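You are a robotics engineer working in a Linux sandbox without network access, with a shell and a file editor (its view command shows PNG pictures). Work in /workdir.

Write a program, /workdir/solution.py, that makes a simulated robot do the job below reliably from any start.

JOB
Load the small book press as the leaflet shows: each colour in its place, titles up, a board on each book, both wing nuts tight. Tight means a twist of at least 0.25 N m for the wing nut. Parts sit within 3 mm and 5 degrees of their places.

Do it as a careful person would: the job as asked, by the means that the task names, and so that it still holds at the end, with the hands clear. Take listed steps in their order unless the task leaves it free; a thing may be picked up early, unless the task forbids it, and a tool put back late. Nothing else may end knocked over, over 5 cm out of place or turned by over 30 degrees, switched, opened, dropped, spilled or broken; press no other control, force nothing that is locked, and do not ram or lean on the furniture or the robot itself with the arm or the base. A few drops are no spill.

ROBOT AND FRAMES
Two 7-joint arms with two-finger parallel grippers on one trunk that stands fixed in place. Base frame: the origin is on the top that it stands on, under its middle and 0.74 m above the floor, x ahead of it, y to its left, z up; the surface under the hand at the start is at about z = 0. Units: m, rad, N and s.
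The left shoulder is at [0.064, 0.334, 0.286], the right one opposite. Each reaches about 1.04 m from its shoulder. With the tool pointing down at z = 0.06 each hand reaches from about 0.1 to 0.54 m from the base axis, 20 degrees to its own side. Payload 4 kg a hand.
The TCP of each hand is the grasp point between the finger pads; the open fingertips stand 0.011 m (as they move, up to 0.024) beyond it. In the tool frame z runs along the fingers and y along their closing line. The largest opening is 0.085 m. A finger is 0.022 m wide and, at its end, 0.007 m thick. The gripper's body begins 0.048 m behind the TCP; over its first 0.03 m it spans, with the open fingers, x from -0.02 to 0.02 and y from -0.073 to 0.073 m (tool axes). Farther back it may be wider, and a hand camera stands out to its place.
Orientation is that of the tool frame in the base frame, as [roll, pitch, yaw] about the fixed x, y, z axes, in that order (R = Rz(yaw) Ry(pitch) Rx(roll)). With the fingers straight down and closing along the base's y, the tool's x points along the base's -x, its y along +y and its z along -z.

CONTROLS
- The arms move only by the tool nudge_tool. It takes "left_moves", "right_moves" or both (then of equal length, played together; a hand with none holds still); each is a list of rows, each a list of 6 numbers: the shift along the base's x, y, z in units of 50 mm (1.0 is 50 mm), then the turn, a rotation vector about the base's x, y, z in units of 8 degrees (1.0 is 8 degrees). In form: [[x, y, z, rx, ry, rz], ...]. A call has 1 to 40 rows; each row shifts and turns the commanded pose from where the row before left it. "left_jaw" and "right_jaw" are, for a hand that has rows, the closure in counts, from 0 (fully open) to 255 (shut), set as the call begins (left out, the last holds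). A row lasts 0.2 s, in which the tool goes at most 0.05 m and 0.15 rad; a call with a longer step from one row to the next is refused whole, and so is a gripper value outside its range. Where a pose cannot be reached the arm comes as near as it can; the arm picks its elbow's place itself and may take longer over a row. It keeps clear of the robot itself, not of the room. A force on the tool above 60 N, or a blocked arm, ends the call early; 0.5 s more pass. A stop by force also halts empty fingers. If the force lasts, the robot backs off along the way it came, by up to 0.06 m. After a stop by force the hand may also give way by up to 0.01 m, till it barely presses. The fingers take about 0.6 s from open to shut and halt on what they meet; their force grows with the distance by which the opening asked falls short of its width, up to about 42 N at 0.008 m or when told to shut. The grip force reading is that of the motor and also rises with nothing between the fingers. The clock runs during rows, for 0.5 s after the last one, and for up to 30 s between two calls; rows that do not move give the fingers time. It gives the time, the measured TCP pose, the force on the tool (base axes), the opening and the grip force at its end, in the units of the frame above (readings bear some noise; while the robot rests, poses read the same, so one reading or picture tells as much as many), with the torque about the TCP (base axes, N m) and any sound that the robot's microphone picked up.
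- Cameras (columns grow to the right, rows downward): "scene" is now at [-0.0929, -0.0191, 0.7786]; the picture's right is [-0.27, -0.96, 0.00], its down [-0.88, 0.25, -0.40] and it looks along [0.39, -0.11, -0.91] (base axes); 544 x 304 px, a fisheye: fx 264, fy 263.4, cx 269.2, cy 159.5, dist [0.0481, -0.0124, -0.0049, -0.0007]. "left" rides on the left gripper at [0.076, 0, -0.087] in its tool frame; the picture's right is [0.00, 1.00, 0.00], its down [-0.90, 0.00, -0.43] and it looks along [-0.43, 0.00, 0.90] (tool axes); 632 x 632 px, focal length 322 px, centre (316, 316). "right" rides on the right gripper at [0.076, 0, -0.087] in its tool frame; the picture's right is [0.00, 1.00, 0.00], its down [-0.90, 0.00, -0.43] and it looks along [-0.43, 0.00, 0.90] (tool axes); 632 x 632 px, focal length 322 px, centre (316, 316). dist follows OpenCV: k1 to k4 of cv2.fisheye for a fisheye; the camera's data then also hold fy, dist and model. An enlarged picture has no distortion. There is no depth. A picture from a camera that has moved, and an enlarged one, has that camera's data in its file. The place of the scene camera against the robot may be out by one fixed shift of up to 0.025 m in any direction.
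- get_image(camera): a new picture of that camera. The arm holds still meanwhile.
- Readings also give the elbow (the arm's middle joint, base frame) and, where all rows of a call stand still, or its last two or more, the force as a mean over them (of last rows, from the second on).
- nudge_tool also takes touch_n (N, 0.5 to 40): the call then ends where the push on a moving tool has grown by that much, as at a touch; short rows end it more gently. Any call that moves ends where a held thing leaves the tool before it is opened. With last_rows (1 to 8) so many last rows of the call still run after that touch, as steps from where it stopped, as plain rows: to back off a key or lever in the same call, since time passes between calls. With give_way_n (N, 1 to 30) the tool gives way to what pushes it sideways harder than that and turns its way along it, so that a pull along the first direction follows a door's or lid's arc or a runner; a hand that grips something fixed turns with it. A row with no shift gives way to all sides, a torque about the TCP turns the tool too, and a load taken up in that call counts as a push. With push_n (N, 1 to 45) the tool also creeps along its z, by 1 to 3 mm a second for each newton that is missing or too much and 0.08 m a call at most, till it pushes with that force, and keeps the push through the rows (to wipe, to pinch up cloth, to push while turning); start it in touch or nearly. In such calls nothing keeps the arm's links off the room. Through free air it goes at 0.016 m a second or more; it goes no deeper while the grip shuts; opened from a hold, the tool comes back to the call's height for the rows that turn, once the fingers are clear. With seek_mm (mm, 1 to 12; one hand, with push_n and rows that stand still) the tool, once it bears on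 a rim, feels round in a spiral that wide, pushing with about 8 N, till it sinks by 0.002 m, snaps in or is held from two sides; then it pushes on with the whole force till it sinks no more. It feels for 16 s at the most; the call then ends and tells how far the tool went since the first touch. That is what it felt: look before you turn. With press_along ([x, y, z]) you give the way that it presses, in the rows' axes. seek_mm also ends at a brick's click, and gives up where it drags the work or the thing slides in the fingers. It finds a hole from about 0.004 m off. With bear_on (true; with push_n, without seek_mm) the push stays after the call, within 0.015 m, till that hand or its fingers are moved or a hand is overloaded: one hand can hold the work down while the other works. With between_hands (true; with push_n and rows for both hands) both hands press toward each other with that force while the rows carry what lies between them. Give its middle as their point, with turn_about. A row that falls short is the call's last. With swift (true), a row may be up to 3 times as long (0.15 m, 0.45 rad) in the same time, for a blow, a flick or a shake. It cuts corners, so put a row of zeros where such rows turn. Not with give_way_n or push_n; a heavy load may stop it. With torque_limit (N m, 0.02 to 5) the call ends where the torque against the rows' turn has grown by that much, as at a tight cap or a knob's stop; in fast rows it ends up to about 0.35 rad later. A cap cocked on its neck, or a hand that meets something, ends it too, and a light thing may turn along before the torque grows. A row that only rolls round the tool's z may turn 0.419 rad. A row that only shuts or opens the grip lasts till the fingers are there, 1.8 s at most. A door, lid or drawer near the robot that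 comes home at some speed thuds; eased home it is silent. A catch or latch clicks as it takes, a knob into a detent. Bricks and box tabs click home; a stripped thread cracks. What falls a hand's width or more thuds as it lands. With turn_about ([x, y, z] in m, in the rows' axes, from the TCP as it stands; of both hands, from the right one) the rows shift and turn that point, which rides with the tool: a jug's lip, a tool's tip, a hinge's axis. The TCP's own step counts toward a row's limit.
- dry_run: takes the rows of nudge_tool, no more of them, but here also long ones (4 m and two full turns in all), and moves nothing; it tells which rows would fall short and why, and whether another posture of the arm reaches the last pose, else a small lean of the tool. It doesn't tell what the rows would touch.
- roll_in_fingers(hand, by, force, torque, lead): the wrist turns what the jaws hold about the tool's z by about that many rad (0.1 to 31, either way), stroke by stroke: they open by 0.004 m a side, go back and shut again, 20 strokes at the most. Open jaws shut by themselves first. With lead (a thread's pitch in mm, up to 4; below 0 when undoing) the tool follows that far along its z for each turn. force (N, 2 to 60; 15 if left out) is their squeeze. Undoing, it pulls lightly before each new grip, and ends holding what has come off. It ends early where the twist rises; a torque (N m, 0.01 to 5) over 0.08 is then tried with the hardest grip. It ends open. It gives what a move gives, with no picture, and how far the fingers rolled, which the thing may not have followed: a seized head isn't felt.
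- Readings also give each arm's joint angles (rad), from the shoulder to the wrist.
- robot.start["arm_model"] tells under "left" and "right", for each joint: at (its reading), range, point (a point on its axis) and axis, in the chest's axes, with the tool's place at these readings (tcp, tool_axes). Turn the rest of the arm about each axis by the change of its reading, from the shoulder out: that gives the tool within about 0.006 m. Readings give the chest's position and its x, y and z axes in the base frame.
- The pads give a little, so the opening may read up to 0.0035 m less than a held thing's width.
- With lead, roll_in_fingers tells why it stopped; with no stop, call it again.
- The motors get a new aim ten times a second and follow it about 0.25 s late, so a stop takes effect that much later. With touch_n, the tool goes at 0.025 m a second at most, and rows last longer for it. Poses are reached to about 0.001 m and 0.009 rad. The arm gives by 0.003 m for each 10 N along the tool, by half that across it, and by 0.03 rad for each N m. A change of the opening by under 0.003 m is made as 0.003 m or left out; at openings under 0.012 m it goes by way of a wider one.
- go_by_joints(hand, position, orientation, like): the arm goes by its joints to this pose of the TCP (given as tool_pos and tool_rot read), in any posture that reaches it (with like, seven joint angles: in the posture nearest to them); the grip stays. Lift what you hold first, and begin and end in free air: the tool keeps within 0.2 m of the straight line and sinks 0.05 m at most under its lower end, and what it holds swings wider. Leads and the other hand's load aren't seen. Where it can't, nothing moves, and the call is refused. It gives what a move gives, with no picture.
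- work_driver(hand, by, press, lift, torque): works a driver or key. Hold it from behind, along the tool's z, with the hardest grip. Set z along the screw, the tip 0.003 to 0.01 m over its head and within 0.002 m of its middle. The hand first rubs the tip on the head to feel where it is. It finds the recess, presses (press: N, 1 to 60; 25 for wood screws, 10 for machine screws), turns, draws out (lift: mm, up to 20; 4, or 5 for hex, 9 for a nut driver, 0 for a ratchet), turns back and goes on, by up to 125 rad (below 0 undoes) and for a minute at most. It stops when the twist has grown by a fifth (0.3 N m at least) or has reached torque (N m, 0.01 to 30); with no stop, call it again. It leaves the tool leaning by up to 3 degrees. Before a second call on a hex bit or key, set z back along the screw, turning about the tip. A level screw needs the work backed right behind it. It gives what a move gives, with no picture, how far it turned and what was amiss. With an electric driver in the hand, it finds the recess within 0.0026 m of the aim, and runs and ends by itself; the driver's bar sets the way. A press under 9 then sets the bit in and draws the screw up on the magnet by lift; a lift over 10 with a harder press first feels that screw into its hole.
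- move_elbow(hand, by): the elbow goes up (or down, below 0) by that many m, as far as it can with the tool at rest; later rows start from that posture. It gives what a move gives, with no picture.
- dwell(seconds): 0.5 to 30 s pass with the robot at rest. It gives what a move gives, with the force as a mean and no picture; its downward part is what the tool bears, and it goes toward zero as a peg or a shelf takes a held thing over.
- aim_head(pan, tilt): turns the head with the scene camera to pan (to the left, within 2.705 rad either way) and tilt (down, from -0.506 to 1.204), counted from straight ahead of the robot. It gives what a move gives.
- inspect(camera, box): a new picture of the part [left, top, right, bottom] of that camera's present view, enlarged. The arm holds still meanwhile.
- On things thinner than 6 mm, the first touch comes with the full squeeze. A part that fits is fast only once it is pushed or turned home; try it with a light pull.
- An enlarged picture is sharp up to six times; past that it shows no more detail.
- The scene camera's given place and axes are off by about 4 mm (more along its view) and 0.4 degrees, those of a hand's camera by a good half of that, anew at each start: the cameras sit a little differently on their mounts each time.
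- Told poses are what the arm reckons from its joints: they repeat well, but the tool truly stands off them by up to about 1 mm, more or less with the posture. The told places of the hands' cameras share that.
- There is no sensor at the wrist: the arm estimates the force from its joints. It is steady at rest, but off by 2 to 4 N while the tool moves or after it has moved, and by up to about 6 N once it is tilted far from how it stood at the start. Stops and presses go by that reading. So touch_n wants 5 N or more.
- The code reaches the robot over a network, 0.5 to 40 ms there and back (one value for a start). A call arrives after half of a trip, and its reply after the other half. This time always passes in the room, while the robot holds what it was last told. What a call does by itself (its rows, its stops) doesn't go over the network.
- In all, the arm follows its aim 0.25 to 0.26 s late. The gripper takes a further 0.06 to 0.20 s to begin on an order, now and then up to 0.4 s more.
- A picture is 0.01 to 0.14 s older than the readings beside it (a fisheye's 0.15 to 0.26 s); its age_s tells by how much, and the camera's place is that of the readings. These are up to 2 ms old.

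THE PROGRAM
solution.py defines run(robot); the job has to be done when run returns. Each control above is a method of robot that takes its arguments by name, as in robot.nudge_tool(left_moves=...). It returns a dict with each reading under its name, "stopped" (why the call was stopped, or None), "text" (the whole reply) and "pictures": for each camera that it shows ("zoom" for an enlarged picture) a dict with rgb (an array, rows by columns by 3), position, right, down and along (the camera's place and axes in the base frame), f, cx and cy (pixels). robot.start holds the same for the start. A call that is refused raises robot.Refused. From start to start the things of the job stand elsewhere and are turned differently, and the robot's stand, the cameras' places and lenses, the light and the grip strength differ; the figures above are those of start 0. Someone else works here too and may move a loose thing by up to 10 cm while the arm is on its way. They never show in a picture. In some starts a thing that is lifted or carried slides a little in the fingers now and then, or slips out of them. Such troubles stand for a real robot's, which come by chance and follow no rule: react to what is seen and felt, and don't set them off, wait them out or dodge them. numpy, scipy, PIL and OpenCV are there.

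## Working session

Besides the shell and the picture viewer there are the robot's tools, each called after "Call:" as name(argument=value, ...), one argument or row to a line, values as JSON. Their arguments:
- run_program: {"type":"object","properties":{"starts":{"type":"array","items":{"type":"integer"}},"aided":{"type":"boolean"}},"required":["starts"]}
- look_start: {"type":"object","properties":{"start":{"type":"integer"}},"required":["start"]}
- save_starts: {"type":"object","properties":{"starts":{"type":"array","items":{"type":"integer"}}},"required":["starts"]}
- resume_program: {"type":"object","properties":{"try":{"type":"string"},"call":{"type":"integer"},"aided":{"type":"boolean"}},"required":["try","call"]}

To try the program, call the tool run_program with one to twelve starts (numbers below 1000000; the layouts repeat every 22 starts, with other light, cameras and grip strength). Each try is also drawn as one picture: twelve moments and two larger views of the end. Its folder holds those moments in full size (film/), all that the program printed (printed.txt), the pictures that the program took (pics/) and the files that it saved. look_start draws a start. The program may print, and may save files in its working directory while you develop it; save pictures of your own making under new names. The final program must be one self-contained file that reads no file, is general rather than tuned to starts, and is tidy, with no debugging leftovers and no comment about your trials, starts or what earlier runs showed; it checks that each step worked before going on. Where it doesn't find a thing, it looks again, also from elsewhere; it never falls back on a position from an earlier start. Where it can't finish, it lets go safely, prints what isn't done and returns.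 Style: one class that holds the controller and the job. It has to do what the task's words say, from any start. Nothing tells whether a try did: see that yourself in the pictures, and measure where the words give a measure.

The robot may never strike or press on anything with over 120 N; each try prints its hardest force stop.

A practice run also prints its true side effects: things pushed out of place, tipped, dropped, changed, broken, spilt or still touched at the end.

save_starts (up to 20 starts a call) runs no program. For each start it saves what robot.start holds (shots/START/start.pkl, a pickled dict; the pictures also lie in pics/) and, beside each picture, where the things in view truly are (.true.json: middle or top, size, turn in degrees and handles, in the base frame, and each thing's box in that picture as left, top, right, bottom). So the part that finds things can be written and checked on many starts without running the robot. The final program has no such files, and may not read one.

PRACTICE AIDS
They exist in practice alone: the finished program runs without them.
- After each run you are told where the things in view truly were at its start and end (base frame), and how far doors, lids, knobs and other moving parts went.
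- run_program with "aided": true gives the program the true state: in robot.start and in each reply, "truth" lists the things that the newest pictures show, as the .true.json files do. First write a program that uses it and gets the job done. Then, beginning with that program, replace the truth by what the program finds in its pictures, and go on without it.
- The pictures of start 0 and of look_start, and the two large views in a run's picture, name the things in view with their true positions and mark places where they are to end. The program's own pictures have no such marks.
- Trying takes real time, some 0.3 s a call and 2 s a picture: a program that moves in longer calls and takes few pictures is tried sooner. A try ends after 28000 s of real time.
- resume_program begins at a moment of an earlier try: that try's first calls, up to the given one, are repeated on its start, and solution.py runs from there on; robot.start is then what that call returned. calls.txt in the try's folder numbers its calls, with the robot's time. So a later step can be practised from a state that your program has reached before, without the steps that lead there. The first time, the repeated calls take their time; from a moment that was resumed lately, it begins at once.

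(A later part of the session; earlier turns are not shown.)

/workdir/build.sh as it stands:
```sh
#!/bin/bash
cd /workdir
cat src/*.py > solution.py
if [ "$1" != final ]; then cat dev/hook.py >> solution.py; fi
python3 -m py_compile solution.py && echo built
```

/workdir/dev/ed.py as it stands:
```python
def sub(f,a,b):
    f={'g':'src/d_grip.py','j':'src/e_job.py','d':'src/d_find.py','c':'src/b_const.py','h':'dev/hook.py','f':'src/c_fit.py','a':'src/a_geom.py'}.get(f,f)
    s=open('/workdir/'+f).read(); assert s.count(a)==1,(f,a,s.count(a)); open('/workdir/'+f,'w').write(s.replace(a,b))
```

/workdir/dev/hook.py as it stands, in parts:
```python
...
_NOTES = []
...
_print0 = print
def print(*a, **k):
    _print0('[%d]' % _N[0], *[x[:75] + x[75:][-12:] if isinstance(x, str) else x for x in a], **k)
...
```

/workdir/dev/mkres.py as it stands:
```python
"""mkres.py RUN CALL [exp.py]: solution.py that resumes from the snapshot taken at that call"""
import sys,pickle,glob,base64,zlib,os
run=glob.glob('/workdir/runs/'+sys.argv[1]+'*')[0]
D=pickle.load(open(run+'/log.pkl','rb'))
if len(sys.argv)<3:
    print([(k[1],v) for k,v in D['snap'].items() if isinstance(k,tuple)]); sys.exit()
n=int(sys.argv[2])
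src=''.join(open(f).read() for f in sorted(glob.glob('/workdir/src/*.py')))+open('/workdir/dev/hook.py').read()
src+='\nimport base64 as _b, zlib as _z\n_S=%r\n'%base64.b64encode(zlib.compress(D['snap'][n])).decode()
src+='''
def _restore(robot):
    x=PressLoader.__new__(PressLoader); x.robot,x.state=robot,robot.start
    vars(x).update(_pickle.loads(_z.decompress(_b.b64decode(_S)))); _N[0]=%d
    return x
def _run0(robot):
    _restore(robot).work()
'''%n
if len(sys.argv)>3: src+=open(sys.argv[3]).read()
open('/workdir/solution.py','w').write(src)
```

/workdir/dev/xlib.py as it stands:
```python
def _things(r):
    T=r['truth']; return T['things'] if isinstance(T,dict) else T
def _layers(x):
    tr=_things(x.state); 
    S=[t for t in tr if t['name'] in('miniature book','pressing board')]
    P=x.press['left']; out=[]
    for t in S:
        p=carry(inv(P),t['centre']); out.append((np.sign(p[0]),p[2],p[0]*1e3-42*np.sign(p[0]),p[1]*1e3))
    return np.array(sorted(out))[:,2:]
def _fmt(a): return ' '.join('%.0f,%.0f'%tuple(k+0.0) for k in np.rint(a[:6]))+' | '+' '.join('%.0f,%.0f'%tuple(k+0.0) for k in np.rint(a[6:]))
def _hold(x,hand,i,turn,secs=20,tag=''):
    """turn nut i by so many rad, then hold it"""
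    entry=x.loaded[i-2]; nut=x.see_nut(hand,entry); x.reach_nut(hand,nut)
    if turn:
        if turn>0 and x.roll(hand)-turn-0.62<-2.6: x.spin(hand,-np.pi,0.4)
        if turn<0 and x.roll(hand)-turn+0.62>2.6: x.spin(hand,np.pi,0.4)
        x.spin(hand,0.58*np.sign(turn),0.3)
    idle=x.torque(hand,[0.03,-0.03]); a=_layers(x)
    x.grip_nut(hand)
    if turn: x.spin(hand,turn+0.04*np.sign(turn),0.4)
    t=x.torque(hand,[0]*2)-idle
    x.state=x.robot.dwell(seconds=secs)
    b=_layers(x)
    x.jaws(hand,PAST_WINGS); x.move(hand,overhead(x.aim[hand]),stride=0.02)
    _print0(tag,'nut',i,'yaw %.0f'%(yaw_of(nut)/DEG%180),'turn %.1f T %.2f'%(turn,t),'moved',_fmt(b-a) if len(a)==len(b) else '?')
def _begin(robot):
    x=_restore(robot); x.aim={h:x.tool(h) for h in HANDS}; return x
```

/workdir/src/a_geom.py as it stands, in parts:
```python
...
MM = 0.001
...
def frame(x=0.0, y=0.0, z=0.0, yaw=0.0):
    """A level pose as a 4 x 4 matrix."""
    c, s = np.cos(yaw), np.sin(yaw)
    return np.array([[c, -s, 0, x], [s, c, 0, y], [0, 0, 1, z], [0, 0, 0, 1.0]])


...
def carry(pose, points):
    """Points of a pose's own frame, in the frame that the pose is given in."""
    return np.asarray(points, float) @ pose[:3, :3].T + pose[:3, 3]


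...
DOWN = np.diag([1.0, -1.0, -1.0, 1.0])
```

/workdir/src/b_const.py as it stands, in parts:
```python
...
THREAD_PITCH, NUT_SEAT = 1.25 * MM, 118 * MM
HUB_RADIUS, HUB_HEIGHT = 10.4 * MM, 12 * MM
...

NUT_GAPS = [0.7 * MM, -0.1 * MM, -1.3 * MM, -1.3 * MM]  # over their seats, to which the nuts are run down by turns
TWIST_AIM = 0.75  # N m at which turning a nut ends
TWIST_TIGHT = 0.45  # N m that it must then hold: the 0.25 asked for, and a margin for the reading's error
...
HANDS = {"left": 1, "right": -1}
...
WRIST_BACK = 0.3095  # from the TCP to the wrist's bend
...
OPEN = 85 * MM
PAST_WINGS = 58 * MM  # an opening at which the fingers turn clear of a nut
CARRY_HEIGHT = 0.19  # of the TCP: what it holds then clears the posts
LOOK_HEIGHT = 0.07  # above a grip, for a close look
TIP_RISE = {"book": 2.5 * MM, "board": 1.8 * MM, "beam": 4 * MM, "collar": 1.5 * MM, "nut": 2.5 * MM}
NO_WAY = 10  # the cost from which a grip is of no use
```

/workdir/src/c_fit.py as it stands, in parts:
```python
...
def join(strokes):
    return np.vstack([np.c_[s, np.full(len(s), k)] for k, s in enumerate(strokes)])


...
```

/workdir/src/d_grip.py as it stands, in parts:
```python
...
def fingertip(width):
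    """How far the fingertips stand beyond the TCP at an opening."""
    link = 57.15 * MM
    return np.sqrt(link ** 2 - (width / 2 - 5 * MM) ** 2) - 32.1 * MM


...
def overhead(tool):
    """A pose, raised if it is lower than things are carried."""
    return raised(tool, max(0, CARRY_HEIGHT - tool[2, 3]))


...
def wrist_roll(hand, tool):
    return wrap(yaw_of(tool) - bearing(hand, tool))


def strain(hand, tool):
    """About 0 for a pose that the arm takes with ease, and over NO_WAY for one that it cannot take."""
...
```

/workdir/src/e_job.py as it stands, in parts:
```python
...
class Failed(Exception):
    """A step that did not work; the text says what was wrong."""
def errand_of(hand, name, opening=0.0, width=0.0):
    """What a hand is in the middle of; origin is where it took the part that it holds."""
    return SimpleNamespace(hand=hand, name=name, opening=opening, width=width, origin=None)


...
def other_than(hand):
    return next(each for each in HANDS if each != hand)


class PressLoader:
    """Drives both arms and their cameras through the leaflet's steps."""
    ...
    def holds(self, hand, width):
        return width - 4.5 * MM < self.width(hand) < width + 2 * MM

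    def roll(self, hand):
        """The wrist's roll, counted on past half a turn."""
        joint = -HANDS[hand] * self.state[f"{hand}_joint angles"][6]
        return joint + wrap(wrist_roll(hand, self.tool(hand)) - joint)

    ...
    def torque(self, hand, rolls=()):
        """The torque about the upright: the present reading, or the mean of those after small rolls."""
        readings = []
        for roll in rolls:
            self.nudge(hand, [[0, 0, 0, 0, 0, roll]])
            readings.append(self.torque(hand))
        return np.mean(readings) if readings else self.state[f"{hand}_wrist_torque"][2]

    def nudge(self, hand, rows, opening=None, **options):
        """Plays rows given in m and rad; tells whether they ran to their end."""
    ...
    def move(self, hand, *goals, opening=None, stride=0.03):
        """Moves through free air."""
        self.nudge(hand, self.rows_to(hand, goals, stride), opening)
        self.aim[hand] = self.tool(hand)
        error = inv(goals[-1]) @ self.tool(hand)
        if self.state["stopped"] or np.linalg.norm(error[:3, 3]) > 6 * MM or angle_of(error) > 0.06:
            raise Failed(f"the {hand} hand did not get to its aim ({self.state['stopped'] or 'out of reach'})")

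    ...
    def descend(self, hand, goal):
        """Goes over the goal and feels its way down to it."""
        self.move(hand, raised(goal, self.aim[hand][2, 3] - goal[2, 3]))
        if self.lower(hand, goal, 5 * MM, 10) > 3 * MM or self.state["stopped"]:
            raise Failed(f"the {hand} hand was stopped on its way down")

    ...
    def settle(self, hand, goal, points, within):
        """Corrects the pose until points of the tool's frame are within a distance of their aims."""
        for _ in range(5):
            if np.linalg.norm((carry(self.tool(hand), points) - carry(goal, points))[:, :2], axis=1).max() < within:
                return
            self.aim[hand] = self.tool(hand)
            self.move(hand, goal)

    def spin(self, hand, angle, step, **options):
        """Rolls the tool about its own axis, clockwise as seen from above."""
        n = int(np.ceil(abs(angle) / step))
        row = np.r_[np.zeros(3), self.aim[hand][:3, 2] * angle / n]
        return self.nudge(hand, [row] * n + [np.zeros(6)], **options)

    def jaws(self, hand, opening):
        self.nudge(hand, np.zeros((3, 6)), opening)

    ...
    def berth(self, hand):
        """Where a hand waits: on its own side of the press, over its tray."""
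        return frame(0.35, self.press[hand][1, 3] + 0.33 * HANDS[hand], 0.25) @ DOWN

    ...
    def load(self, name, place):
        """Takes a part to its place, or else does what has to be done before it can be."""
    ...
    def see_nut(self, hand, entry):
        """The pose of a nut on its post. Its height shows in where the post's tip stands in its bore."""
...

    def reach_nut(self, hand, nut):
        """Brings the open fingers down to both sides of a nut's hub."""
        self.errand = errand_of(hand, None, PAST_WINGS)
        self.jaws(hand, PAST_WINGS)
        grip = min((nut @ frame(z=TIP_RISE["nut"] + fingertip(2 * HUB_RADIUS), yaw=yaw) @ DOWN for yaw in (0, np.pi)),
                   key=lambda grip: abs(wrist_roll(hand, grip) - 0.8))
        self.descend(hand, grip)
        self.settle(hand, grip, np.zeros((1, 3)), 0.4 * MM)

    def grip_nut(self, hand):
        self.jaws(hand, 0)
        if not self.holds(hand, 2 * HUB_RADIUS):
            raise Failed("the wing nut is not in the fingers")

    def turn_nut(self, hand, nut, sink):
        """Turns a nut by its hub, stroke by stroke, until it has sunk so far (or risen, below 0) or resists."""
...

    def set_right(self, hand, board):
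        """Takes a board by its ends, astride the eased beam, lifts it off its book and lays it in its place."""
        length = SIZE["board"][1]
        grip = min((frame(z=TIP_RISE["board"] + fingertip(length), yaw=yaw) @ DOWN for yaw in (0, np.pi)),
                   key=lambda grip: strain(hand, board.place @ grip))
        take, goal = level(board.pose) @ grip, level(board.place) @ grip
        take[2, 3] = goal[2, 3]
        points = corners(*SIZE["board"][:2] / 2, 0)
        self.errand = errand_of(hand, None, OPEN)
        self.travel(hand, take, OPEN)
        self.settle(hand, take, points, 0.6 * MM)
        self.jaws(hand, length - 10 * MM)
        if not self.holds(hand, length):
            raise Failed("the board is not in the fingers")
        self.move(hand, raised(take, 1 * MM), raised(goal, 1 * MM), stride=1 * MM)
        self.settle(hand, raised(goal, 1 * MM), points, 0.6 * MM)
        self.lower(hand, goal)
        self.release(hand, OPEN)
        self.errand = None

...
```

```bash
cd /workdir && python3 - <<'E'
import pickle,numpy as np
T=pickle.load(open('runs/060_start99/tl.pkl','rb'))
from collections import Counter
for n,name,a,r,t in T:
    tr=r['truth']; tr=tr['things'] if isinstance(tr,dict) else tr
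    if name=='inspect': print(n,dict(Counter(x['name'] for x in tr)),[k for k in r['truth']] if isinstance(r['truth'],dict) else '')
    w=[x for x in tr if 'nut' in x['name']]
    if w and ('torque_limit' in a or name=='inspect'): print('  ',n,[(x['centre'],x['yaw'],x['foot_top_z']) for x in w])
E
ls runs/060_start99/pics | head; cat runs/060_start99/pics/001*.json | head -c 1500
```

```text
546 {'small book press': 1, 'miniature book': 6, 'pressing board': 6, 'press beam': 1, 'steel collar': 2} 
577 {'small book press': 1, 'miniature book': 6, 'pressing board': 6, 'press beam': 1, 'steel collar': 1, 'wing nut': 1} 
   577 [([0.248, -0.179, 0.131], 92.0, [0.118, 0.143])]
   588 [([0.248, -0.179, 0.131], 92.0, [0.118, 0.143])]
   593 [([0.248, -0.179, 0.131], 92.0, [0.118, 0.143])]
   598 [([0.248, -0.179, 0.131], 92.0, [0.118, 0.143])]
   603 [([0.248, -0.179, 0.131], 92.0, [0.118, 0.143])]
   608 [([0.249, -0.179, 0.131], 92.0, [0.118, 0.143])]
612 {'small book press': 1, 'miniature book': 6, 'pressing board': 6, 'press beam': 1, 'steel collar': 2} 
637 {'small book press': 1, 'miniature book': 6, 'pressing board': 6, 'press beam': 1, 'steel collar': 1, 'wing nut': 1} 
   637 [([0.248, -0.178, 0.129], 4.0, [0.117, 0.141])]
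   648 [([0.248, -0.178, 0.129], 4.0, [0.117, 0.141])]
652 {'small book press': 1, 'miniature book': 6, 'pressing board': 6, 'press beam': 1, 'steel collar': 2} 
685 {'small book press': 1, 'miniature book': 6, 'pressing board': 6, 'press beam': 1, 'steel collar': 1, 'wing nut': 1} 
   685 [([0.248, -0.178, 0.129], 4.0, [0.117, 0.141])]
718 {'small book press': 1, 'miniature book': 6, 'pressing board': 6, 'press beam': 1, 'steel collar': 2} 
751 {'small book press': 1, 'miniature book': 6, 'pressing board': 6, 'press beam': 1, 'steel collar': 2} 
753 {'small book press': 1, 'miniature book': 6, 'pressing board': 6, 'press beam': 1, 'steel collar': 2} 
602_zoom.json
602_zoom.png
634_zoom.json
634_zoom.png
670_zoom.json
670_zoom.png
696_zoom.json
696_zoom.png
711_zoom.json
711_zoom.pngcat: 'runs/060_start99/pics/001*.json': No such file or directory
```

```bash
cd /workdir && cat dev/xlib.py > dev/x8.py; cat >> dev/x8.py <<'E'
def _nutz(x,seat):
    w=[t for t in _things(x.state) if 'nut' in t['name'] and np.hypot(*(np.array(t['centre'][:2])-seat[:2,3]))<0.02]
    return (round(w[0]['centre'][2]*1e3),round(w[0]['foot_top_z'][0]*1e3),round(w[0]['foot_top_z'][1]*1e3),w[0]['yaw']) if w else None
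def _run0(robot):
    x=_begin(robot); h='left'; R=[]
    x.state=robot.aim_head(pan=2.0,tilt=0.0); robot.get_image(camera='scene')
    x.move('right',frame(0,-0.12,0)@x.aim['right']); robot.get_image(camera='right')
    for rnd in range(7):
      for i in (0,1):
        entry=x.loaded[i-2]; seat=x.press[h]@entry[1]
        nut=x.see_nut(h,entry); n=_N[0]
        x.state=robot.dwell(seconds=0.5)
        z=_nutz(x,seat); R.append((n,i,seat,nut,z))
        _print0(i,'%.2f'%(1e3*(nut[2,3]-seat[2,3])),z,end=' | ' if i==0 else '\n')
        x.turn_nut(h,nut,0.5*MM if rnd else 0.3*MM)
    _NOTES.clear(); _pickle.dump((R,x.mend,x.cast),open('r.pkl','wb'))
E
python3 dev/mkres.py 058_start99 544 dev/x8.py
```

```text
(no output)
```

Call:
resume_program(
  try="058_start99",
  call=544,
  aided=true,
)

```text
start 99: the program ran to its end; ended at 1425 s after 243 calls; force stops 0; side effects: none; picture: runs/062_start99/film.png
truly, at the start (base frame, m): small book press middle [0.339, -0.132, 0.066], turned 28.0 degrees; miniature book middle [0.349, 0.156, 0.011], turned -87.0 degrees; pressing board middle [0.253, -0.31, 0.009], turned -95.0 degrees; miniature book middle [0.25, 0.237, 0.011], turned -92.0 degrees; pressing board middle [0.249, -0.392, 0.009], turned -92.0 degrees; miniature book middle [0.252, 0.073, 0.011], turned -88.0 degrees; pressing board middle [0.245, -0.474, 0.009], turned -90.0 degrees; miniature book middle [0.35, 0.074, 0.011], turned -87.0 degrees; pressing board middle [0.351, -0.315, 0.009], turned -95.0 degrees; miniature book middle [0.251, 0.155, 0.011], turned -92.0 degrees; pressing board middle [0.347, -0.397, 0.009], turned -92.0 degrees; miniature book middle [0.348, 0.238, 0.011], turned -88.0 degrees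; pressing board middle [0.343, -0.479, 0.009], turned -90.0 degrees; press beam middle [0.43, -0.401, 0.013], turned -93.0 degrees; steel collar middle [0.429, 0.182, 0.009], turned -89.0 degrees; steel collar middle [0.429, 0.132, 0.009], turned -89.0 degrees
truly, at the end (base frame, m): small book press middle [0.339, -0.131, 0.066], turned 28.0 degrees; miniature book middle [0.302, -0.15, 0.029], turned 28.0 degrees; pressing board middle [0.375, -0.112, 0.086], turned 28.0 degrees; miniature book middle [0.376, -0.113, 0.029], turned 27.0 degrees; pressing board middle [0.302, -0.151, 0.063], turned 27.0 degrees; miniature book middle [0.302, -0.15, 0.052], turned 27.0 degrees; pressing board middle [0.302, -0.151, 0.086], turned 27.0 degrees; miniature book middle [0.376, -0.112, 0.052], turned 27.0 degrees; pressing board middle [0.376, -0.113, 0.063], turned 28.0 degrees; miniature book middle [0.301, -0.15, 0.075], turned 27.0 degrees; pressing board middle [0.375, -0.113, 0.04], turned 28.0 degrees; miniature book middle [0.376, -0.112, 0.075], turned 27.0 degrees; pressing board middle [0.302, -0.151, 0.04], turned 28.0 degrees; press beam middle [0.339, -0.131, 0.1], turned 28.0 degrees; steel collar middle [0.429, -0.085, 0.113], turned -122.0 degrees; wing nut middle [0.429, -0.084, 0.13], turned -59.0 degrees
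0 3.28 None | 1 2.81 (133, 121, 145, 114.0)
0 2.99 None | 1 2.49 (132, 120, 144, 27.0)
0 2.48 None | 1 1.92 (132, 120, 144, -117.0)
0 1.82 None | 1 1.53 (131, 119, 143, 99.0)
0 1.43 None | 1 0.94 (131, 119, 143, -45.0)
0 0.94 None | 1 0.39 (130, 118, 142, 171.0)
0 0.51 None | 1 0.25 (130, 118, 142, 27.0)
 least confirms []
calls 787 cpu 7
```

```bash
cd /workdir && python3 - <<'E'
import sys,re; sys.path.insert(0,'dev')
s=open('src/e_job.py').read()
a=s.index('    def reach_nut('); b=s.index('    def set_right(')
new='''    def reach_nut(self, hand, nut, sense):
        """Brings the open fingers down to both sides of a nut's hub, turned so that their edges will
        stand just behind the wings: the pads alone would slip round the hub under load."""
        self.errand = errand_of(hand, None, PAST_WINGS)
        self.jaws(hand, PAST_WINGS)
        grip = min((nut @ frame(z=TIP_RISE["nut"] + fingertip(2 * HUB_RADIUS), yaw=yaw - sense * WING_SLACK) @ DOWN
                    for yaw in (0, np.pi)), key=lambda grip: abs(wrist_roll(hand, grip) - sense * 0.8))
        self.descend(hand, grip)
        self.settle(hand, grip, np.zeros((1, 3)), 0.4 * MM)

    def wind_nut(self, hand, sink):
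        """Turns a nut stroke by stroke until it has sunk so far (or risen, below 0) or resists, and keeps hold of it."""
        sense, angle, free = np.sign(sink), abs(sink) / THREAD_PITCH * 2 * np.pi, True
        while angle > 0.05 and free:
            if sense * self.roll(hand) < -1.2:
                self.jaws(hand, PAST_WINGS)
                self.spin(hand, -sense * np.pi, 0.4)
            self.jaws(hand, 0)
            if not self.holds(hand, 2 * HUB_RADIUS):
                raise Failed("the wing nut is not in the fingers")
            stroke = min(angle, sense * self.roll(hand) + np.pi / 2)
            self.nudge(hand, [[0, 0, -sense * THREAD_PITCH * stroke / (2 * np.pi), 0, 0, 0]])
            free = self.spin(hand, sense * stroke, 0.2, torque_limit=TWIST_AIM if sense > 0 else 4 * TWIST_AIM)
            angle -= stroke

    def leave_nut(self, hand):
        self.jaws(hand, PAST_WINGS)
        self.move(hand, overhead(self.aim[hand]), stride=0.02)

    def turn_nut(self, hand, nut, sink):
        self.reach_nut(hand, nut, np.sign(sink))
        self.wind_nut(hand, sink)
        self.leave_nut(hand)

    def pull_tight(self, hand, nut, sink):
        """Turns a nut until it resists and then on in short steps; tells the twist that it holds."""
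        self.reach_nut(hand, nut, 1)
        idle = self.torque(hand, [0.03, -0.03] * 3)  # the reading is off anew after each move
        self.wind_nut(hand, sink)
        for _ in range(4):
            if self.torque(hand) - idle < TWIST_AIM:
                self.spin(hand, 0.03, 0.03)
        twist = np.mean([self.torque(hand), self.torque(hand, [0])]) - idle
        self.leave_nut(hand)
        return twist

    def tighten(self, hand):
        """Tightens the nuts by turns so that the beam stays level, and does not linger over it:
        the layers tend to wander while a hand works on a beam that bears on them askew."""
        tight_in_a_row = 0
        for visit in range(16):
            entry = self.loaded[visit % 2 - 2]
            nut = self.see_nut(hand, entry)
            gap = nut[2, 3] - (self.press[hand] @ entry[1])[2, 3]
            if visit >= len(NUT_GAPS):
                tight_in_a_row = tight_in_a_row + 1 if self.pull_tight(hand, nut, max(gap, 0) + THREAD_PITCH) > TWIST_TIGHT else 0
            elif gap > NUT_GAPS[visit]:
                self.turn_nut(hand, nut, gap - NUT_GAPS[visit])
            if tight_in_a_row == 2:
                self.tight, self.errand = True, None
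                return
        raise Failed("the wing nuts do not come tight")

'''
s=s[:a]+new+s[b:]
open('src/e_job.py','w').write(s)
from ed import sub
sub('c','''NUT_GAPS = [0.7 * MM, -0.1 * MM, -1.3 * MM, -1.3 * MM]  # over their seats, to which the nuts are run down by turns
TWIST_AIM = 0.75''','''NUT_GAPS = [0.7 * MM, -0.1 * MM, -0.4 * MM]  # over their seats, to which the nuts are run down by turns
TWIST_AIM = 0.65''')
sub('c','''PAST_WINGS = 58 * MM  # an opening at which the fingers turn clear of a nut
''','''PAST_WINGS = 58 * MM  # an opening at which the fingers turn clear of a nut
WING_SLACK = 0.5  # nearly as far as the shut fingers can turn round a nut's hub before they meet its wings
''')
E
cat dev/ed.py | head -20; grep -n "grip_nut\|turn_nut" src/*.py; sed -n '/^    def load/,/^    # ---/p' src/e_job.py | tail -16
```

```text
def sub(f,a,b):
    f={'g':'src/d_grip.py','j':'src/e_job.py','d':'src/d_find.py','c':'src/b_const.py','h':'dev/hook.py','f':'src/c_fit.py','a':'src/a_geom.py'}.get(f,f)
    s=open('/workdir/'+f).read(); assert s.count(a)==1,(f,a,s.count(a)); open('/workdir/'+f,'w').write(s.replace(a,b))
src/e_job.py:671:            self.turn_nut(hand, pose, 3.5 * THREAD_PITCH)
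src/e_job.py:722:    def turn_nut(self, hand, nut, sink):
src/e_job.py:750:                self.turn_nut(hand, nut, gap - NUT_GAPS[visit])
src/e_job.py:792:            self.turn_nut(hand, self.see_nut(hand, entry), -2 * THREAD_PITCH)
        if kind_of(name) in SLABS:
            self.stack(hand, name, held, placed)
        else:
            pose = self.thread(hand, name, held, placed)
        self.errand.origin = None
        self.loaded.append(self.todo.pop(0))
        if name == "nut":
            self.turn_nut(hand, pose, 3.5 * THREAD_PITCH)
        else:
            self.release(hand, plan.grip.width + 8 * MM)
            if name == "beam":
                self.press_home(hand)
            self.review(hand, self.loaded[-1])
        self.errand = None

    # ------------------------------------------------------------ the wing nuts
```

```bash
cd /workdir && python3 - <<'E'
s=open('dev/xlib.py').read()
s=s.replace("x.reach_nut(hand,nut)","x.reach_nut(hand,nut,0)").replace("x.grip_nut(hand)","x.jaws(hand,0)")
open('dev/xlib.py','w').write(s)
E
cat dev/xlib.py > dev/x9.py; cat >> dev/x9.py <<'E'
_t0=PressLoader.tighten
def _t(x,h):
    x.state=x.robot.dwell(seconds=0.5); x.robot.get_image(camera='scene'); x.state=x.robot.dwell(seconds=0.5)
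    a=_layers(x); c=x.state['clock']; _t0(x,h); b=_layers(x)
    _print0('tighten %.0fs moved'%(x.state['clock']-c),_fmt(b-a) if len(a)==len(b) else (len(a),len(b)))
    _hold(x,h,0,0,20,'stress'); x.errand=None
PressLoader.tighten=_t
def _run0(robot):
    _begin(robot).run()
E
python3 dev/mkres.py 058_start99 544 dev/x9.py; for s in 98 96 101; do python3 dev/mkres.py 058_start$s | grep -o "([0-9]*, 'close')" | head -1; done
```

```text
(503, 'close')
(531, 'close')
(531, 'close')
```

Call:
resume_program(
  try="058_start99",
  call=544,
  aided=true,
)

```text
start 99: the program ran to its end; ended at 1336 s after 163 calls; force stops 0; side effects: none; picture: runs/063_start99/film.png
truly, at the start (base frame, m): small book press middle [0.339, -0.132, 0.066], turned 28.0 degrees; miniature book middle [0.349, 0.156, 0.011], turned -87.0 degrees; pressing board middle [0.253, -0.31, 0.009], turned -95.0 degrees; miniature book middle [0.25, 0.237, 0.011], turned -92.0 degrees; pressing board middle [0.249, -0.392, 0.009], turned -92.0 degrees; miniature book middle [0.252, 0.073, 0.011], turned -88.0 degrees; pressing board middle [0.245, -0.474, 0.009], turned -90.0 degrees; miniature book middle [0.35, 0.074, 0.011], turned -87.0 degrees; pressing board middle [0.351, -0.315, 0.009], turned -95.0 degrees; miniature book middle [0.251, 0.155, 0.011], turned -92.0 degrees; pressing board middle [0.347, -0.397, 0.009], turned -92.0 degrees; miniature book middle [0.348, 0.238, 0.011], turned -88.0 degrees; pressing board middle [0.343, -0.479, 0.009], turned -90.0 degrees; press beam middle [0.43, -0.401, 0.013], turned -93.0 degrees; steel collar middle [0.429, 0.182, 0.009], turned -89.0 degrees; steel collar middle [0.429, 0.132, 0.009], turned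 -89.0 degrees
truly, at the end (base frame, m): small book press middle [0.339, -0.131, 0.066], turned 28.0 degrees; miniature book middle [0.302, -0.15, 0.029], turned 28.0 degrees; pressing board middle [0.375, -0.112, 0.086], turned 28.0 degrees; miniature book middle [0.376, -0.112, 0.029], turned 27.0 degrees; pressing board middle [0.302, -0.151, 0.063], turned 28.0 degrees; miniature book middle [0.302, -0.15, 0.052], turned 27.0 degrees; pressing board middle [0.301, -0.151, 0.086], turned 28.0 degrees; miniature book middle [0.376, -0.112, 0.052], turned 27.0 degrees; pressing board middle [0.376, -0.113, 0.063], turned 28.0 degrees; miniature book middle [0.301, -0.15, 0.075], turned 27.0 degrees; pressing board middle [0.375, -0.112, 0.04], turned 28.0 degrees; miniature book middle [0.376, -0.112, 0.075], turned 27.0 degrees; pressing board middle [0.302, -0.151, 0.04], turned 28.0 degrees; press beam middle [0.339, -0.131, 0.1], turned 28.0 degrees; steel collar middle [0.249, -0.179, 0.113], turned -122.0 degrees; steel collar middle [0.429, -0.085, 0.113], turned -122.0 degrees
tighten 230s moved 0,0 0,0 0,0 0,0 -1,0 0,0 | 0,1 0,1 0,1 0,0 0,0 0,0
stress nut 0 yaw 112 turn 0.0 T 0.02 moved 0,0 0,0 0,0 0,0 0,0 0,0 | 0,0 0,0 0,0 0,0 0,0 0,0
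[707] The press is loaded and both wing nuts are tight.
g3.2@118 | g2.7@114 | g0.7@117 | g0.2@42 | T0.71 | g-0.5@172 | T0.63 | g-0.4@112 | boa -0.5,-0.6/0.3/1.00 | boa -0.8,0.1/0.5/1.00 least confirms []
calls 707 cpu 3
```

```bash
cd /workdir && python3 dev/mkres.py 058_start98 503 dev/x9.py
```

```text
(no output)
```

Call:
resume_program(
  try="058_start98",
  call=503,
  aided=true,
)

```text
start 98: the program ran to its end; ended at 1198 s after 158 calls; force stops 0; side effects: none; picture: runs/064_start98/film.png
truly, at the start (base frame, m): small book press middle [0.375, -0.13, 0.066], turned -101.0 degrees; miniature book middle [0.37, 0.17, 0.011], turned -88.0 degrees; pressing board middle [0.256, -0.332, 0.009], turned -95.0 degrees; miniature book middle [0.272, 0.252, 0.011], turned -93.0 degrees; pressing board middle [0.252, -0.414, 0.009], turned -92.0 degrees; miniature book middle [0.272, 0.088, 0.011], turned -89.0 degrees; pressing board middle [0.248, -0.496, 0.009], turned -90.0 degrees; miniature book middle [0.37, 0.088, 0.011], turned -88.0 degrees; pressing board middle [0.353, -0.337, 0.009], turned -95.0 degrees; miniature book middle [0.272, 0.17, 0.011], turned -93.0 degrees; pressing board middle [0.35, -0.419, 0.009], turned -92.0 degrees; miniature book middle [0.37, 0.252, 0.011], turned -89.0 degrees; pressing board middle [0.346, -0.501, 0.009], turned -90.0 degrees; press beam middle [0.432, -0.423, 0.013], turned -93.0 degrees; steel collar middle [0.45, 0.195, 0.009], turned -90.0 degrees; steel collar middle [0.45, 0.145, 0.009], turned -90.0 degrees
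truly, at the end (base frame, m): small book press middle [0.375, -0.13, 0.066], turned -101.0 degrees; miniature book middle [0.382, -0.09, 0.029], turned -101.0 degrees; pressing board middle [0.383, -0.09, 0.063], turned -101.0 degrees; miniature book middle [0.367, -0.172, 0.029], turned -101.0 degrees; pressing board middle [0.368, -0.172, 0.086], turned -101.0 degrees; miniature book middle [0.383, -0.089, 0.052], turned -101.0 degrees; pressing board middle [0.383, -0.09, 0.086], turned -100.0 degrees; miniature book middle [0.368, -0.172, 0.052], turned -101.0 degrees; pressing board middle [0.383, -0.089, 0.04], turned -101.0 degrees; miniature book middle [0.382, -0.09, 0.075], turned -100.0 degrees; pressing board middle [0.368, -0.172, 0.063], turned -100.0 degrees; miniature book middle [0.368, -0.172, 0.075], turned -101.0 degrees; pressing board middle [0.367, -0.172, 0.04], turned -101.0 degrees; press beam middle [0.376, -0.13, 0.1], turned 79.0 degrees; steel collar middle [0.356, -0.231, 0.113], turned -131.0 degrees; steel collar middle [0.394, -0.03, 0.113], turned -101.0 degrees
tighten 242s moved 0,0 0,0 0,0 0,0 0,0 0,0 | 0,0 0,0 0,0 0,0 0,0 0,0
stress nut 0 yaw 173 turn 0.0 T 0.04 moved 0,0 0,0 0,0 0,0 0,0 0,0 | 0,0 0,0 0,0 0,0 0,0 0,0
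[661] The press is loaded and both wing nuts are tight.
g3.2@175 | g2.7@80 | g0.7@163 | g0.1@164 | T0.61 | g-0.2@30 | T0.64 | g-0.4@173 | boa 0.0,0.4/0.3/1.00 | boa -0.9,0.8/0.2/1.00 least confirms []
calls 661 cpu 3
```

```bash
cd /workdir && python3 dev/mkres.py 058_start96 531 dev/x9.py
```

```text
(no output)
```

Call:
resume_program(
  try="058_start96",
  call=531,
  aided=true,
)

```text
start 96: the program ran to its end; ended at 1250 s after 169 calls; force stops 0; side effects: none; picture: runs/065_start96/film.png
truly, at the start (base frame, m): small book press middle [0.364, -0.134, 0.066], turned -92.0 degrees; miniature book middle [0.37, 0.17, 0.011], turned -88.0 degrees; pressing board middle [0.272, -0.328, 0.009], turned -92.0 degrees; miniature book middle [0.272, 0.252, 0.011], turned -93.0 degrees; pressing board middle [0.272, -0.41, 0.009], turned -89.0 degrees; miniature book middle [0.272, 0.088, 0.011], turned -89.0 degrees; pressing board middle [0.272, -0.492, 0.009], turned -87.0 degrees; miniature book middle [0.37, 0.088, 0.011], turned -88.0 degrees; pressing board middle [0.37, -0.328, 0.009], turned -92.0 degrees; miniature book middle [0.272, 0.17, 0.011], turned -93.0 degrees; pressing board middle [0.37, -0.41, 0.009], turned -89.0 degrees; miniature book middle [0.37, 0.252, 0.011], turned -89.0 degrees; pressing board middle [0.37, -0.492, 0.009], turned -87.0 degrees; press beam middle [0.453, -0.41, 0.013], turned -90.0 degrees; steel collar middle [0.45, 0.195, 0.009], turned -90.0 degrees; steel collar middle [0.45, 0.145, 0.009], turned -90.0 degrees
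truly, at the end (base frame, m): small book press middle [0.364, -0.134, 0.066], turned -92.0 degrees; miniature book middle [0.365, -0.092, 0.029], turned -92.0 degrees; pressing board middle [0.366, -0.092, 0.04], turned -92.0 degrees; miniature book middle [0.363, -0.176, 0.029], turned -91.0 degrees; pressing board middle [0.363, -0.175, 0.086], turned -92.0 degrees; miniature book middle [0.365, -0.092, 0.052], turned -92.0 degrees; pressing board middle [0.366, -0.092, 0.086], turned -91.0 degrees; miniature book middle [0.363, -0.176, 0.052], turned -92.0 degrees; pressing board middle [0.363, -0.177, 0.063], turned -92.0 degrees; miniature book middle [0.365, -0.092, 0.075], turned -92.0 degrees; pressing board middle [0.363, -0.176, 0.04], turned -92.0 degrees; miniature book middle [0.363, -0.175, 0.075], turned -92.0 degrees; pressing board middle [0.366, -0.092, 0.063], turned -91.0 degrees; press beam middle [0.364, -0.133, 0.1], turned 88.0 degrees; steel collar middle [0.36, -0.235, 0.113], turned -122.0 degrees; steel collar middle [0.367, -0.032, 0.113], turned -122.0 degrees
tighten 244s moved 0,0 0,0 0,0 0,0 0,-1 0,-1 | 0,0 0,0 0,0 0,0 -1,0
stress nut 0 yaw 51 turn 0.0 T -0.05 moved 0,0 0,0 0,0 0,0 0,0 0,0 | 0,0 0,0 0,0 0,0 0,0
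[700] The press is loaded and both wing nuts are tight.
g3.3@94 | g2.5@87 | g0.8@79 | g-0.0@67 | T0.71 | g-0.4@85 | T0.52 | g-0.7@51 | boa 0.5,0.6/0.9/1.00 | boa -0.8,0.6/0.3/1.00 least confirms []
calls 700 cpu 3
```

```bash
cd /workdir && cp -r src old/src_1130 && cat runs/058_start97/printed.txt | cut -c1-220 && python3 - <<'E'
import pickle,numpy as np
np.set_printoptions(precision=3,suppress=True,linewidth=200)
L=pickle.load(open('runs/058_start97/log.pkl','rb'))
print([(k[1],v) for k,v in L['snap'].items() if isinstance(k,tuple) and 220<k[1]<330])
for n,name,a,r in L['log']:
    if 252<n<300:
        if isinstance(r,str): print(n,name,r[:100]); continue
        if name=='dry_run': print(n,name,list(a),[k for k in r if 'fall' in k], r.get('text','')[:150].replace('\n',' ')); continue
        if name in('inspect','get_image'): print(n,name); continue
        h='L' if 'left_moves' in a or a.get('hand')=='left' else 'R'
        print(n,name[:5],h,'L',np.array(r['left_tool_pos']),np.array(r['left_tool_rot']).round(1),'R',np.array(r['right_tool_pos']),np.array(r['right_tool_rot']).round(1),'w%.0f'%(1e3*r['right_grip_width']),(r['stopped'] or '')[:130])
E
```

```text
[42] survey 5s 17 least merit 0.76
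[243] Setback: the left hand did not get to its aim (stopped in row 6 (left hand)asured one).
[255] hunt black [0.388 0.202] 10s [([0.403, 0.205, 0.039], 90, 0.86)]
[268]   stopped: in row 28 (right hand): the arm was blocked (hand on the other ahe commanded
[268] Setback: the right hand did not get to its aim (stopped in row 28 (right haasured one).
[271] Setback: the left hand did not get to its aim (out of reach).
[287] rearrange black True
[299] hunt black [0.352 0.17 ] 21s [([0.37, 0.199, 0.004], 0, 0.68)]
[785] The press is loaded and both wing nuts are tight.
bea 0.3,-0.3/0.2/0.76 | g3.3@123 | g2.8@119 | g0.7@118 | g-0.6@17 | g-0.8@162 | T0.92 | g-0.6@32 | T0.78 | g-0.8@161 | T0.69 | boa -0.2,-1.0/0.2/1.00 | boa 0.4,-0.3/0.6/0.99 least confirms []
calls 785 cpu 80
[(233, 'load'), (243, 'recover'), (265, 'load'), (268, 'recover'), (271, 'load'), (287, 'recover'), (309, 'load')]
253 inspect
254 nudge L L [0.407 0.186 0.191] [ 3.1  0.  -1.4] R [ 0.35 -0.49  0.25] [3.1 0.  0. ] w85 
255 inspect
256 nudge L L [ 0.284 -0.159  0.191] [ 3.1 -0.   3. ] R [ 0.35 -0.49  0.25] [3.1 0.  0. ] w85 
257 inspect
258 nudge L L [ 0.315 -0.178  0.19 ] [ 3.1  0.  -1.1] R [ 0.35 -0.49  0.25] [3.1 0.  0. ] w85 
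259 inspect
260 nudge L L [ 0.315 -0.144  0.191] [-3.1  0.   1. ] R [ 0.35 -0.49  0.25] [3.1 0.  0. ] w85 
261 inspect
262 nudge L L [ 0.242 -0.185  0.19 ] [ 3.1 -0.   0.9] R [ 0.35 -0.49  0.25] [3.1 0.  0. ] w85 
263 inspect
264 nudge L L [ 0.284 -0.26   0.19 ] [-3.1  0.   0.9] R [ 0.35 -0.49  0.25] [3.1 0.  0. ] w85 
265 inspect
266 nudge L L [0.349 0.17  0.25 ] [ 3.1 -0.   0. ] R [ 0.35 -0.49  0.25] [3.1 0.  0. ] w85 
267 dry_run ['right_moves'] [] every row is in reach
268 nudge R L [0.36  0.227 0.244] [-3.1 -0.  -0. ] R [0.404 0.073 0.217] [2.9 0.7 2.6] w62 stopped in row 28 (right hand): the arm was blocked (hand on the other arm); the commanded pose is now the measured one
269 nudge R L [0.36  0.227 0.243] [-3. -0. -0.] R [0.405 0.072 0.217] [2.9 0.8 2.6] w62 
270 nudge R L [0.36  0.227 0.243] [-3. -0. -0.] R [0.405 0.072 0.217] [2.9 0.8 2.6] w62 
271 nudge L L [0.361 0.227 0.243] [-3. -0. -0.] R [0.405 0.072 0.217] [2.9 0.8 2.6] w62 
272 nudge R L [0.361 0.225 0.245] [-3.  -0.  -0.1] R [ 0.35  -0.489  0.251] [-3.1  0.   0. ] w85 
273 dry_run ['left_moves'] [] every row is in reach
274 nudge L L [0.396 0.204 0.191] [3.1 0.  1.5] R [ 0.35  -0.488  0.251] [-3.1  0.   0. ] w85 
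275 nudge L L [0.397 0.206 0.191] [3.1 0.  1.5] R [ 0.35  -0.488  0.251] [-3.1  0.   0. ] w85 
276 nudge L L [0.396 0.206 0.159] [3.1 0.  1.5] R [ 0.35  -0.488  0.251] [-3.1  0.   0. ] w85 
277 inspect
278 nudge L L [0.396 0.205 0.161] [ 3.1 -0.   1.5] R [ 0.35  -0.488  0.251] [-3.1  0.   0. ] w85 
279 nudge L L [0.396 0.205 0.091] [ 3.1 -0.   1.5] R [ 0.35  -0.488  0.251] [-3.1  0.   0. ] w85 
280 inspect
281 nudge L L [0.396 0.205 0.091] [ 3.1 -0.   1.5] R [ 0.35  -0.488  0.251] [-3.1  0.   0. ] w85 
282 nudge L L [0.35  0.165 0.19 ] [-2.2 -0.  -0.5] R [ 0.35  -0.488  0.251] [-3.1  0.   0. ] w85 
283 nudge L L [0.35  0.166 0.19 ] [-2.2 -0.  -0.5] R [ 0.35  -0.488  0.251] [-3.1  0.   0. ] w85 
284 nudge L L [0.351 0.166 0.11 ] [-2.2 -0.  -0.5] R [ 0.35  -0.488  0.251] [-3.1  0.   0. ] w85 
285 nudge L L [0.351 0.165 0.057] [-2.2 -0.  -0.5] R [ 0.35  -0.488  0.251] [-3.1  0.   0. ] w85 
286 nudge L L [0.351 0.165 0.057] [-2.2 -0.  -0.5] R [ 0.35  -0.488  0.251] [-3.1  0.   0. ] w85 
287 nudge L L [0.34  0.148 0.07 ] [-2.2 -0.  -0.5] R [ 0.35  -0.488  0.251] [-3.1  0.   0. ] w85 
288 nudge L L [0.34  0.148 0.07 ] [-2.2 -0.  -0.5] R [ 0.35  -0.488  0.251] [-3.1  0.   0. ] w85 
289 nudge L L [0.34  0.148 0.14 ] [-2.2 -0.  -0.5] R [ 0.35  -0.488  0.251] [-3.1  0.   0. ] w85 
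290 nudge L L [0.334 0.16  0.19 ] [-3.1  0.  -2.7] R [ 0.35  -0.488  0.251] [-3.1  0.   0. ] w85 
291 inspect
292 nudge L L [0.37 0.16 0.19] [ 3.1  0.  -0.5] R [ 0.35  -0.488  0.251] [-3.1  0.   0. ] w85 
293 inspect
294 nudge L L [0.352 0.191 0.19 ] [3.1 0.  1.6] R [ 0.35  -0.488  0.251] [-3.1  0.   0. ] w85 
295 inspect
296 nudge L L [0.387 0.21  0.19 ] [-3.1 -0.   0.6] R [ 0.35  -0.488  0.251] [-3.1  0.   0. ] w85 
297 inspect
298 nudge L L [0.373 0.179 0.19 ] [ 3.1  0.  -1.5] R [ 0.35  -0.488  0.251] [-3.1  0.   0. ] w85 
299 inspect
```

```bash
cd /workdir && python3 - <<'E'
import sys; sys.path.insert(0,'dev')
from ed import sub
sub('j','''        """What a pose costs the arm, and for reaching out to where other things may stand."""
        cost = strain(hand, tool)
        if cost >= NO_WAY:
            return cost
''','''        """What a pose costs the arm, and for reaching out to the other hand or to where other things may stand."""
        cost, axis = strain(hand, tool), carry(tool, [[0, 0, 0], [0, 0, -WRIST_BACK]])
        if cost >= NO_WAY or min(HANDS[hand] * (axis[:, 1] - self.berth(other_than(hand))[1, 3])) < HAND_ROOM:
            return 2 * NO_WAY
''')
sub('c','''OPEN = 85 * MM
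''','''HAND_ROOM = 0.2  # between the axes of the two hands
OPEN = 85 * MM
''')
E
python3 dev/mkres.py 058_start97 265
```

```text
(no output)
```

Call:
resume_program(
  try="058_start97",
  call=265,
)

```text
start 97: the program ran to its end; ended at 1367 s after 470 calls; force stops 0; side effects: none; picture: runs/066_start97/film.png
truly, at the start (base frame, m): small book press middle [0.304, -0.16, 0.066], turned 117.0 degrees; miniature book middle [0.37, 0.12, 0.011], turned -88.0 degrees; pressing board middle [0.258, -0.376, 0.009], turned -89.0 degrees; miniature book middle [0.272, 0.202, 0.011], turned -93.0 degrees; pressing board middle [0.262, -0.458, 0.009], turned -86.0 degrees; miniature book middle [0.272, 0.038, 0.011], turned -89.0 degrees; pressing board middle [0.266, -0.54, 0.009], turned -84.0 degrees; miniature book middle [0.37, 0.038, 0.011], turned -88.0 degrees; pressing board middle [0.356, -0.371, 0.009], turned -89.0 degrees; miniature book middle [0.272, 0.12, 0.011], turned -93.0 degrees; pressing board middle [0.36, -0.453, 0.009], turned -86.0 degrees; miniature book middle [0.37, 0.202, 0.011], turned -89.0 degrees; pressing board middle [0.364, -0.535, 0.009], turned -84.0 degrees; press beam middle [0.443, -0.449, 0.013], turned -87.0 degrees; steel collar middle [0.45, 0.145, 0.009], turned -90.0 degrees; steel collar middle [0.45, 0.095, 0.009], turned -90.0 degrees
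truly, at the end (base frame, m): small book press middle [0.304, -0.16, 0.066], turned 117.0 degrees; miniature book middle [0.323, -0.197, 0.029], turned 118.0 degrees; pressing board middle [0.324, -0.198, 0.063], turned -63.0 degrees; miniature book middle [0.285, -0.122, 0.029], turned 117.0 degrees; pressing board middle [0.324, -0.197, 0.086], turned -63.0 degrees; miniature book middle [0.323, -0.197, 0.052], turned 118.0 degrees; pressing board middle [0.324, -0.197, 0.04], turned -62.0 degrees; miniature book middle [0.286, -0.123, 0.052], turned 117.0 degrees; pressing board middle [0.285, -0.123, 0.04], turned -63.0 degrees; miniature book middle [0.324, -0.198, 0.075], turned 118.0 degrees; pressing board middle [0.285, -0.123, 0.063], turned -62.0 degrees; miniature book middle [0.285, -0.123, 0.075], turned 118.0 degrees; pressing board middle [0.284, -0.123, 0.086], turned -63.0 degrees; press beam middle [0.304, -0.16, 0.099], turned 117.0 degrees; steel collar middle [0.257, -0.069, 0.113], turned -123.0 degrees; steel collar middle [0.351, -0.251, 0.113], turned -122.0 degrees
[280] rearrange black True
[292] hunt black [0.353 0.169] 17s [([0.37, 0.2, 0.004], 0, 0.92)]
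bea 0.7,-0.5/0.2/0.70 | g3.3@115 | g2.7@113 | g0.6@91 | g-0.3@12 | T0.57 | g-0.1@180 | T0.28 | g-0.5@63 | T0.75 | g-0.2@169 | T0.45 | boa -0.6,-0.7/0.1/1.00 | boa -0.0,0.0/0.0/0.98 least confirms []
calls 735 cpu 34
```

```bash
cd /workdir && cat > dev/tq.py <<'E'
import pickle,numpy as np,sys,glob
for d in sys.argv[1:]:
  L=pickle.load(open(glob.glob('/workdir/runs/'+d+'*')[0]+'/log.pkl','rb'))
  out=[]; on=False; idle=[]
  for n,name,a,r in L['log']:
    if name!='nudge_tool' or isinstance(r,str): continue
    h='left' if 'left_moves' in a else 'right'
    m=np.array(a[h+'_moves']); s=m.sum(0); t=s[5]*8*np.pi/180; w=r[h+'_grip_width']; T=r[h+'_wrist_torque'][2]; yaw=r[h+'_tool_rot'][2]
    if len(m)==1 and abs(abs(t)-0.03)<1e-3 and w>0.05:
        if not on: out=[]; idle=[]
        on=True; idle.append(T); y0=yaw; continue
    if on:
        if w<0.03: out.append('%s%.2f/%.2f'%('S' if r['stopped'] else 'Q' if 'torque_limit' in a else '',(y0-yaw+0.3)%(2*np.pi)-0.3,T-np.mean(idle)))
        elif s[2]>0.3: on=False; print(d[:3],n,'idle %.2f±%.2f'%(np.mean(idle),np.std(idle)),' '.join(out),'open %.2f'%(T-np.mean(idle)))
E
python3 dev/tq.py 066 063 064 065
```

```text
066 669 idle 0.02±0.03 0.00/-0.08 0.00/-0.04 S2.33/0.05 2.35/0.51 2.38/0.66 2.38/0.48 open 0.02
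066 691 idle 0.04±0.04 0.00/-0.15 0.00/0.08 S0.16/-0.01 0.18/0.14 0.21/0.14 0.25/0.11 0.27/0.27 0.27/0.28 open 0.11
066 710 idle 0.15±0.04 0.00/-0.06 0.00/-0.05 S0.78/0.45 0.80/0.74 0.80/0.77 open -0.28
066 731 idle 0.15±0.04 0.00/-0.03 0.00/0.00 S0.15/-0.10 0.17/0.10 0.20/0.07 0.22/0.21 0.24/0.59 0.24/0.31 open -0.19
063 661 idle 0.17±0.01 0.01/-0.08 0.01/-0.06 S1.42/-0.05 1.44/0.18 1.46/0.45 1.48/0.59 1.52/0.86 1.52/0.56 open -0.13
063 686 idle 0.15±0.04 0.00/-0.01 0.00/0.01 S1.11/-0.04 1.13/0.42 1.15/0.67 1.15/0.59 open -0.01
063 701 idle 0.25±0.02 0.00/-0.01 0.00/-0.02 0.00/0.06 open -0.23
064 615 idle 0.03±0.08 0.00/-0.08 0.00/-0.05 S0.78/0.03 0.80/0.49 0.82/0.45 0.85/0.62 0.88/0.66 0.88/0.55 open 0.04
064 639 idle -0.01±0.09 0.00/0.08 0.00/-0.01 S0.73/0.02 0.75/0.25 0.77/0.67 0.78/0.62 open -0.11
064 656 idle -0.05±0.06 0.00/0.08 0.00/0.06 0.00/0.02 open 0.04
065 651 idle -0.07±0.04 0.00/-0.04 0.00/-0.04 S1.88/0.01 1.89/0.35 1.92/0.58 1.95/0.42 1.98/0.76 1.98/0.67 open -0.12
065 679 idle -0.12±0.03 0.00/-0.02 0.00/0.07 S0.60/0.06 0.62/0.22 0.65/0.37 0.68/0.52 0.71/0.60 0.71/0.44 open -0.14
065 695 idle -0.01±0.01 0.00/0.10 0.00/-0.12 0.00/0.03 open -0.15
```

```bash
cd /workdir && python3 - <<'E'
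import sys; sys.path.insert(0,'dev')
from ed import sub
sub('j','''        for _ in range(4):
            if self.torque(hand) - idle < TWIST_AIM:
                self.spin(hand, 0.03, 0.03)
''','''        for _ in range(6):
            if (twist := self.torque(hand) - idle) < TWIST_AIM:
                self.spin(hand, 0.06 if twist < TWIST_AIM / 3 else 0.03, 0.06)
''')
E
./build.sh
```

```text
built
```

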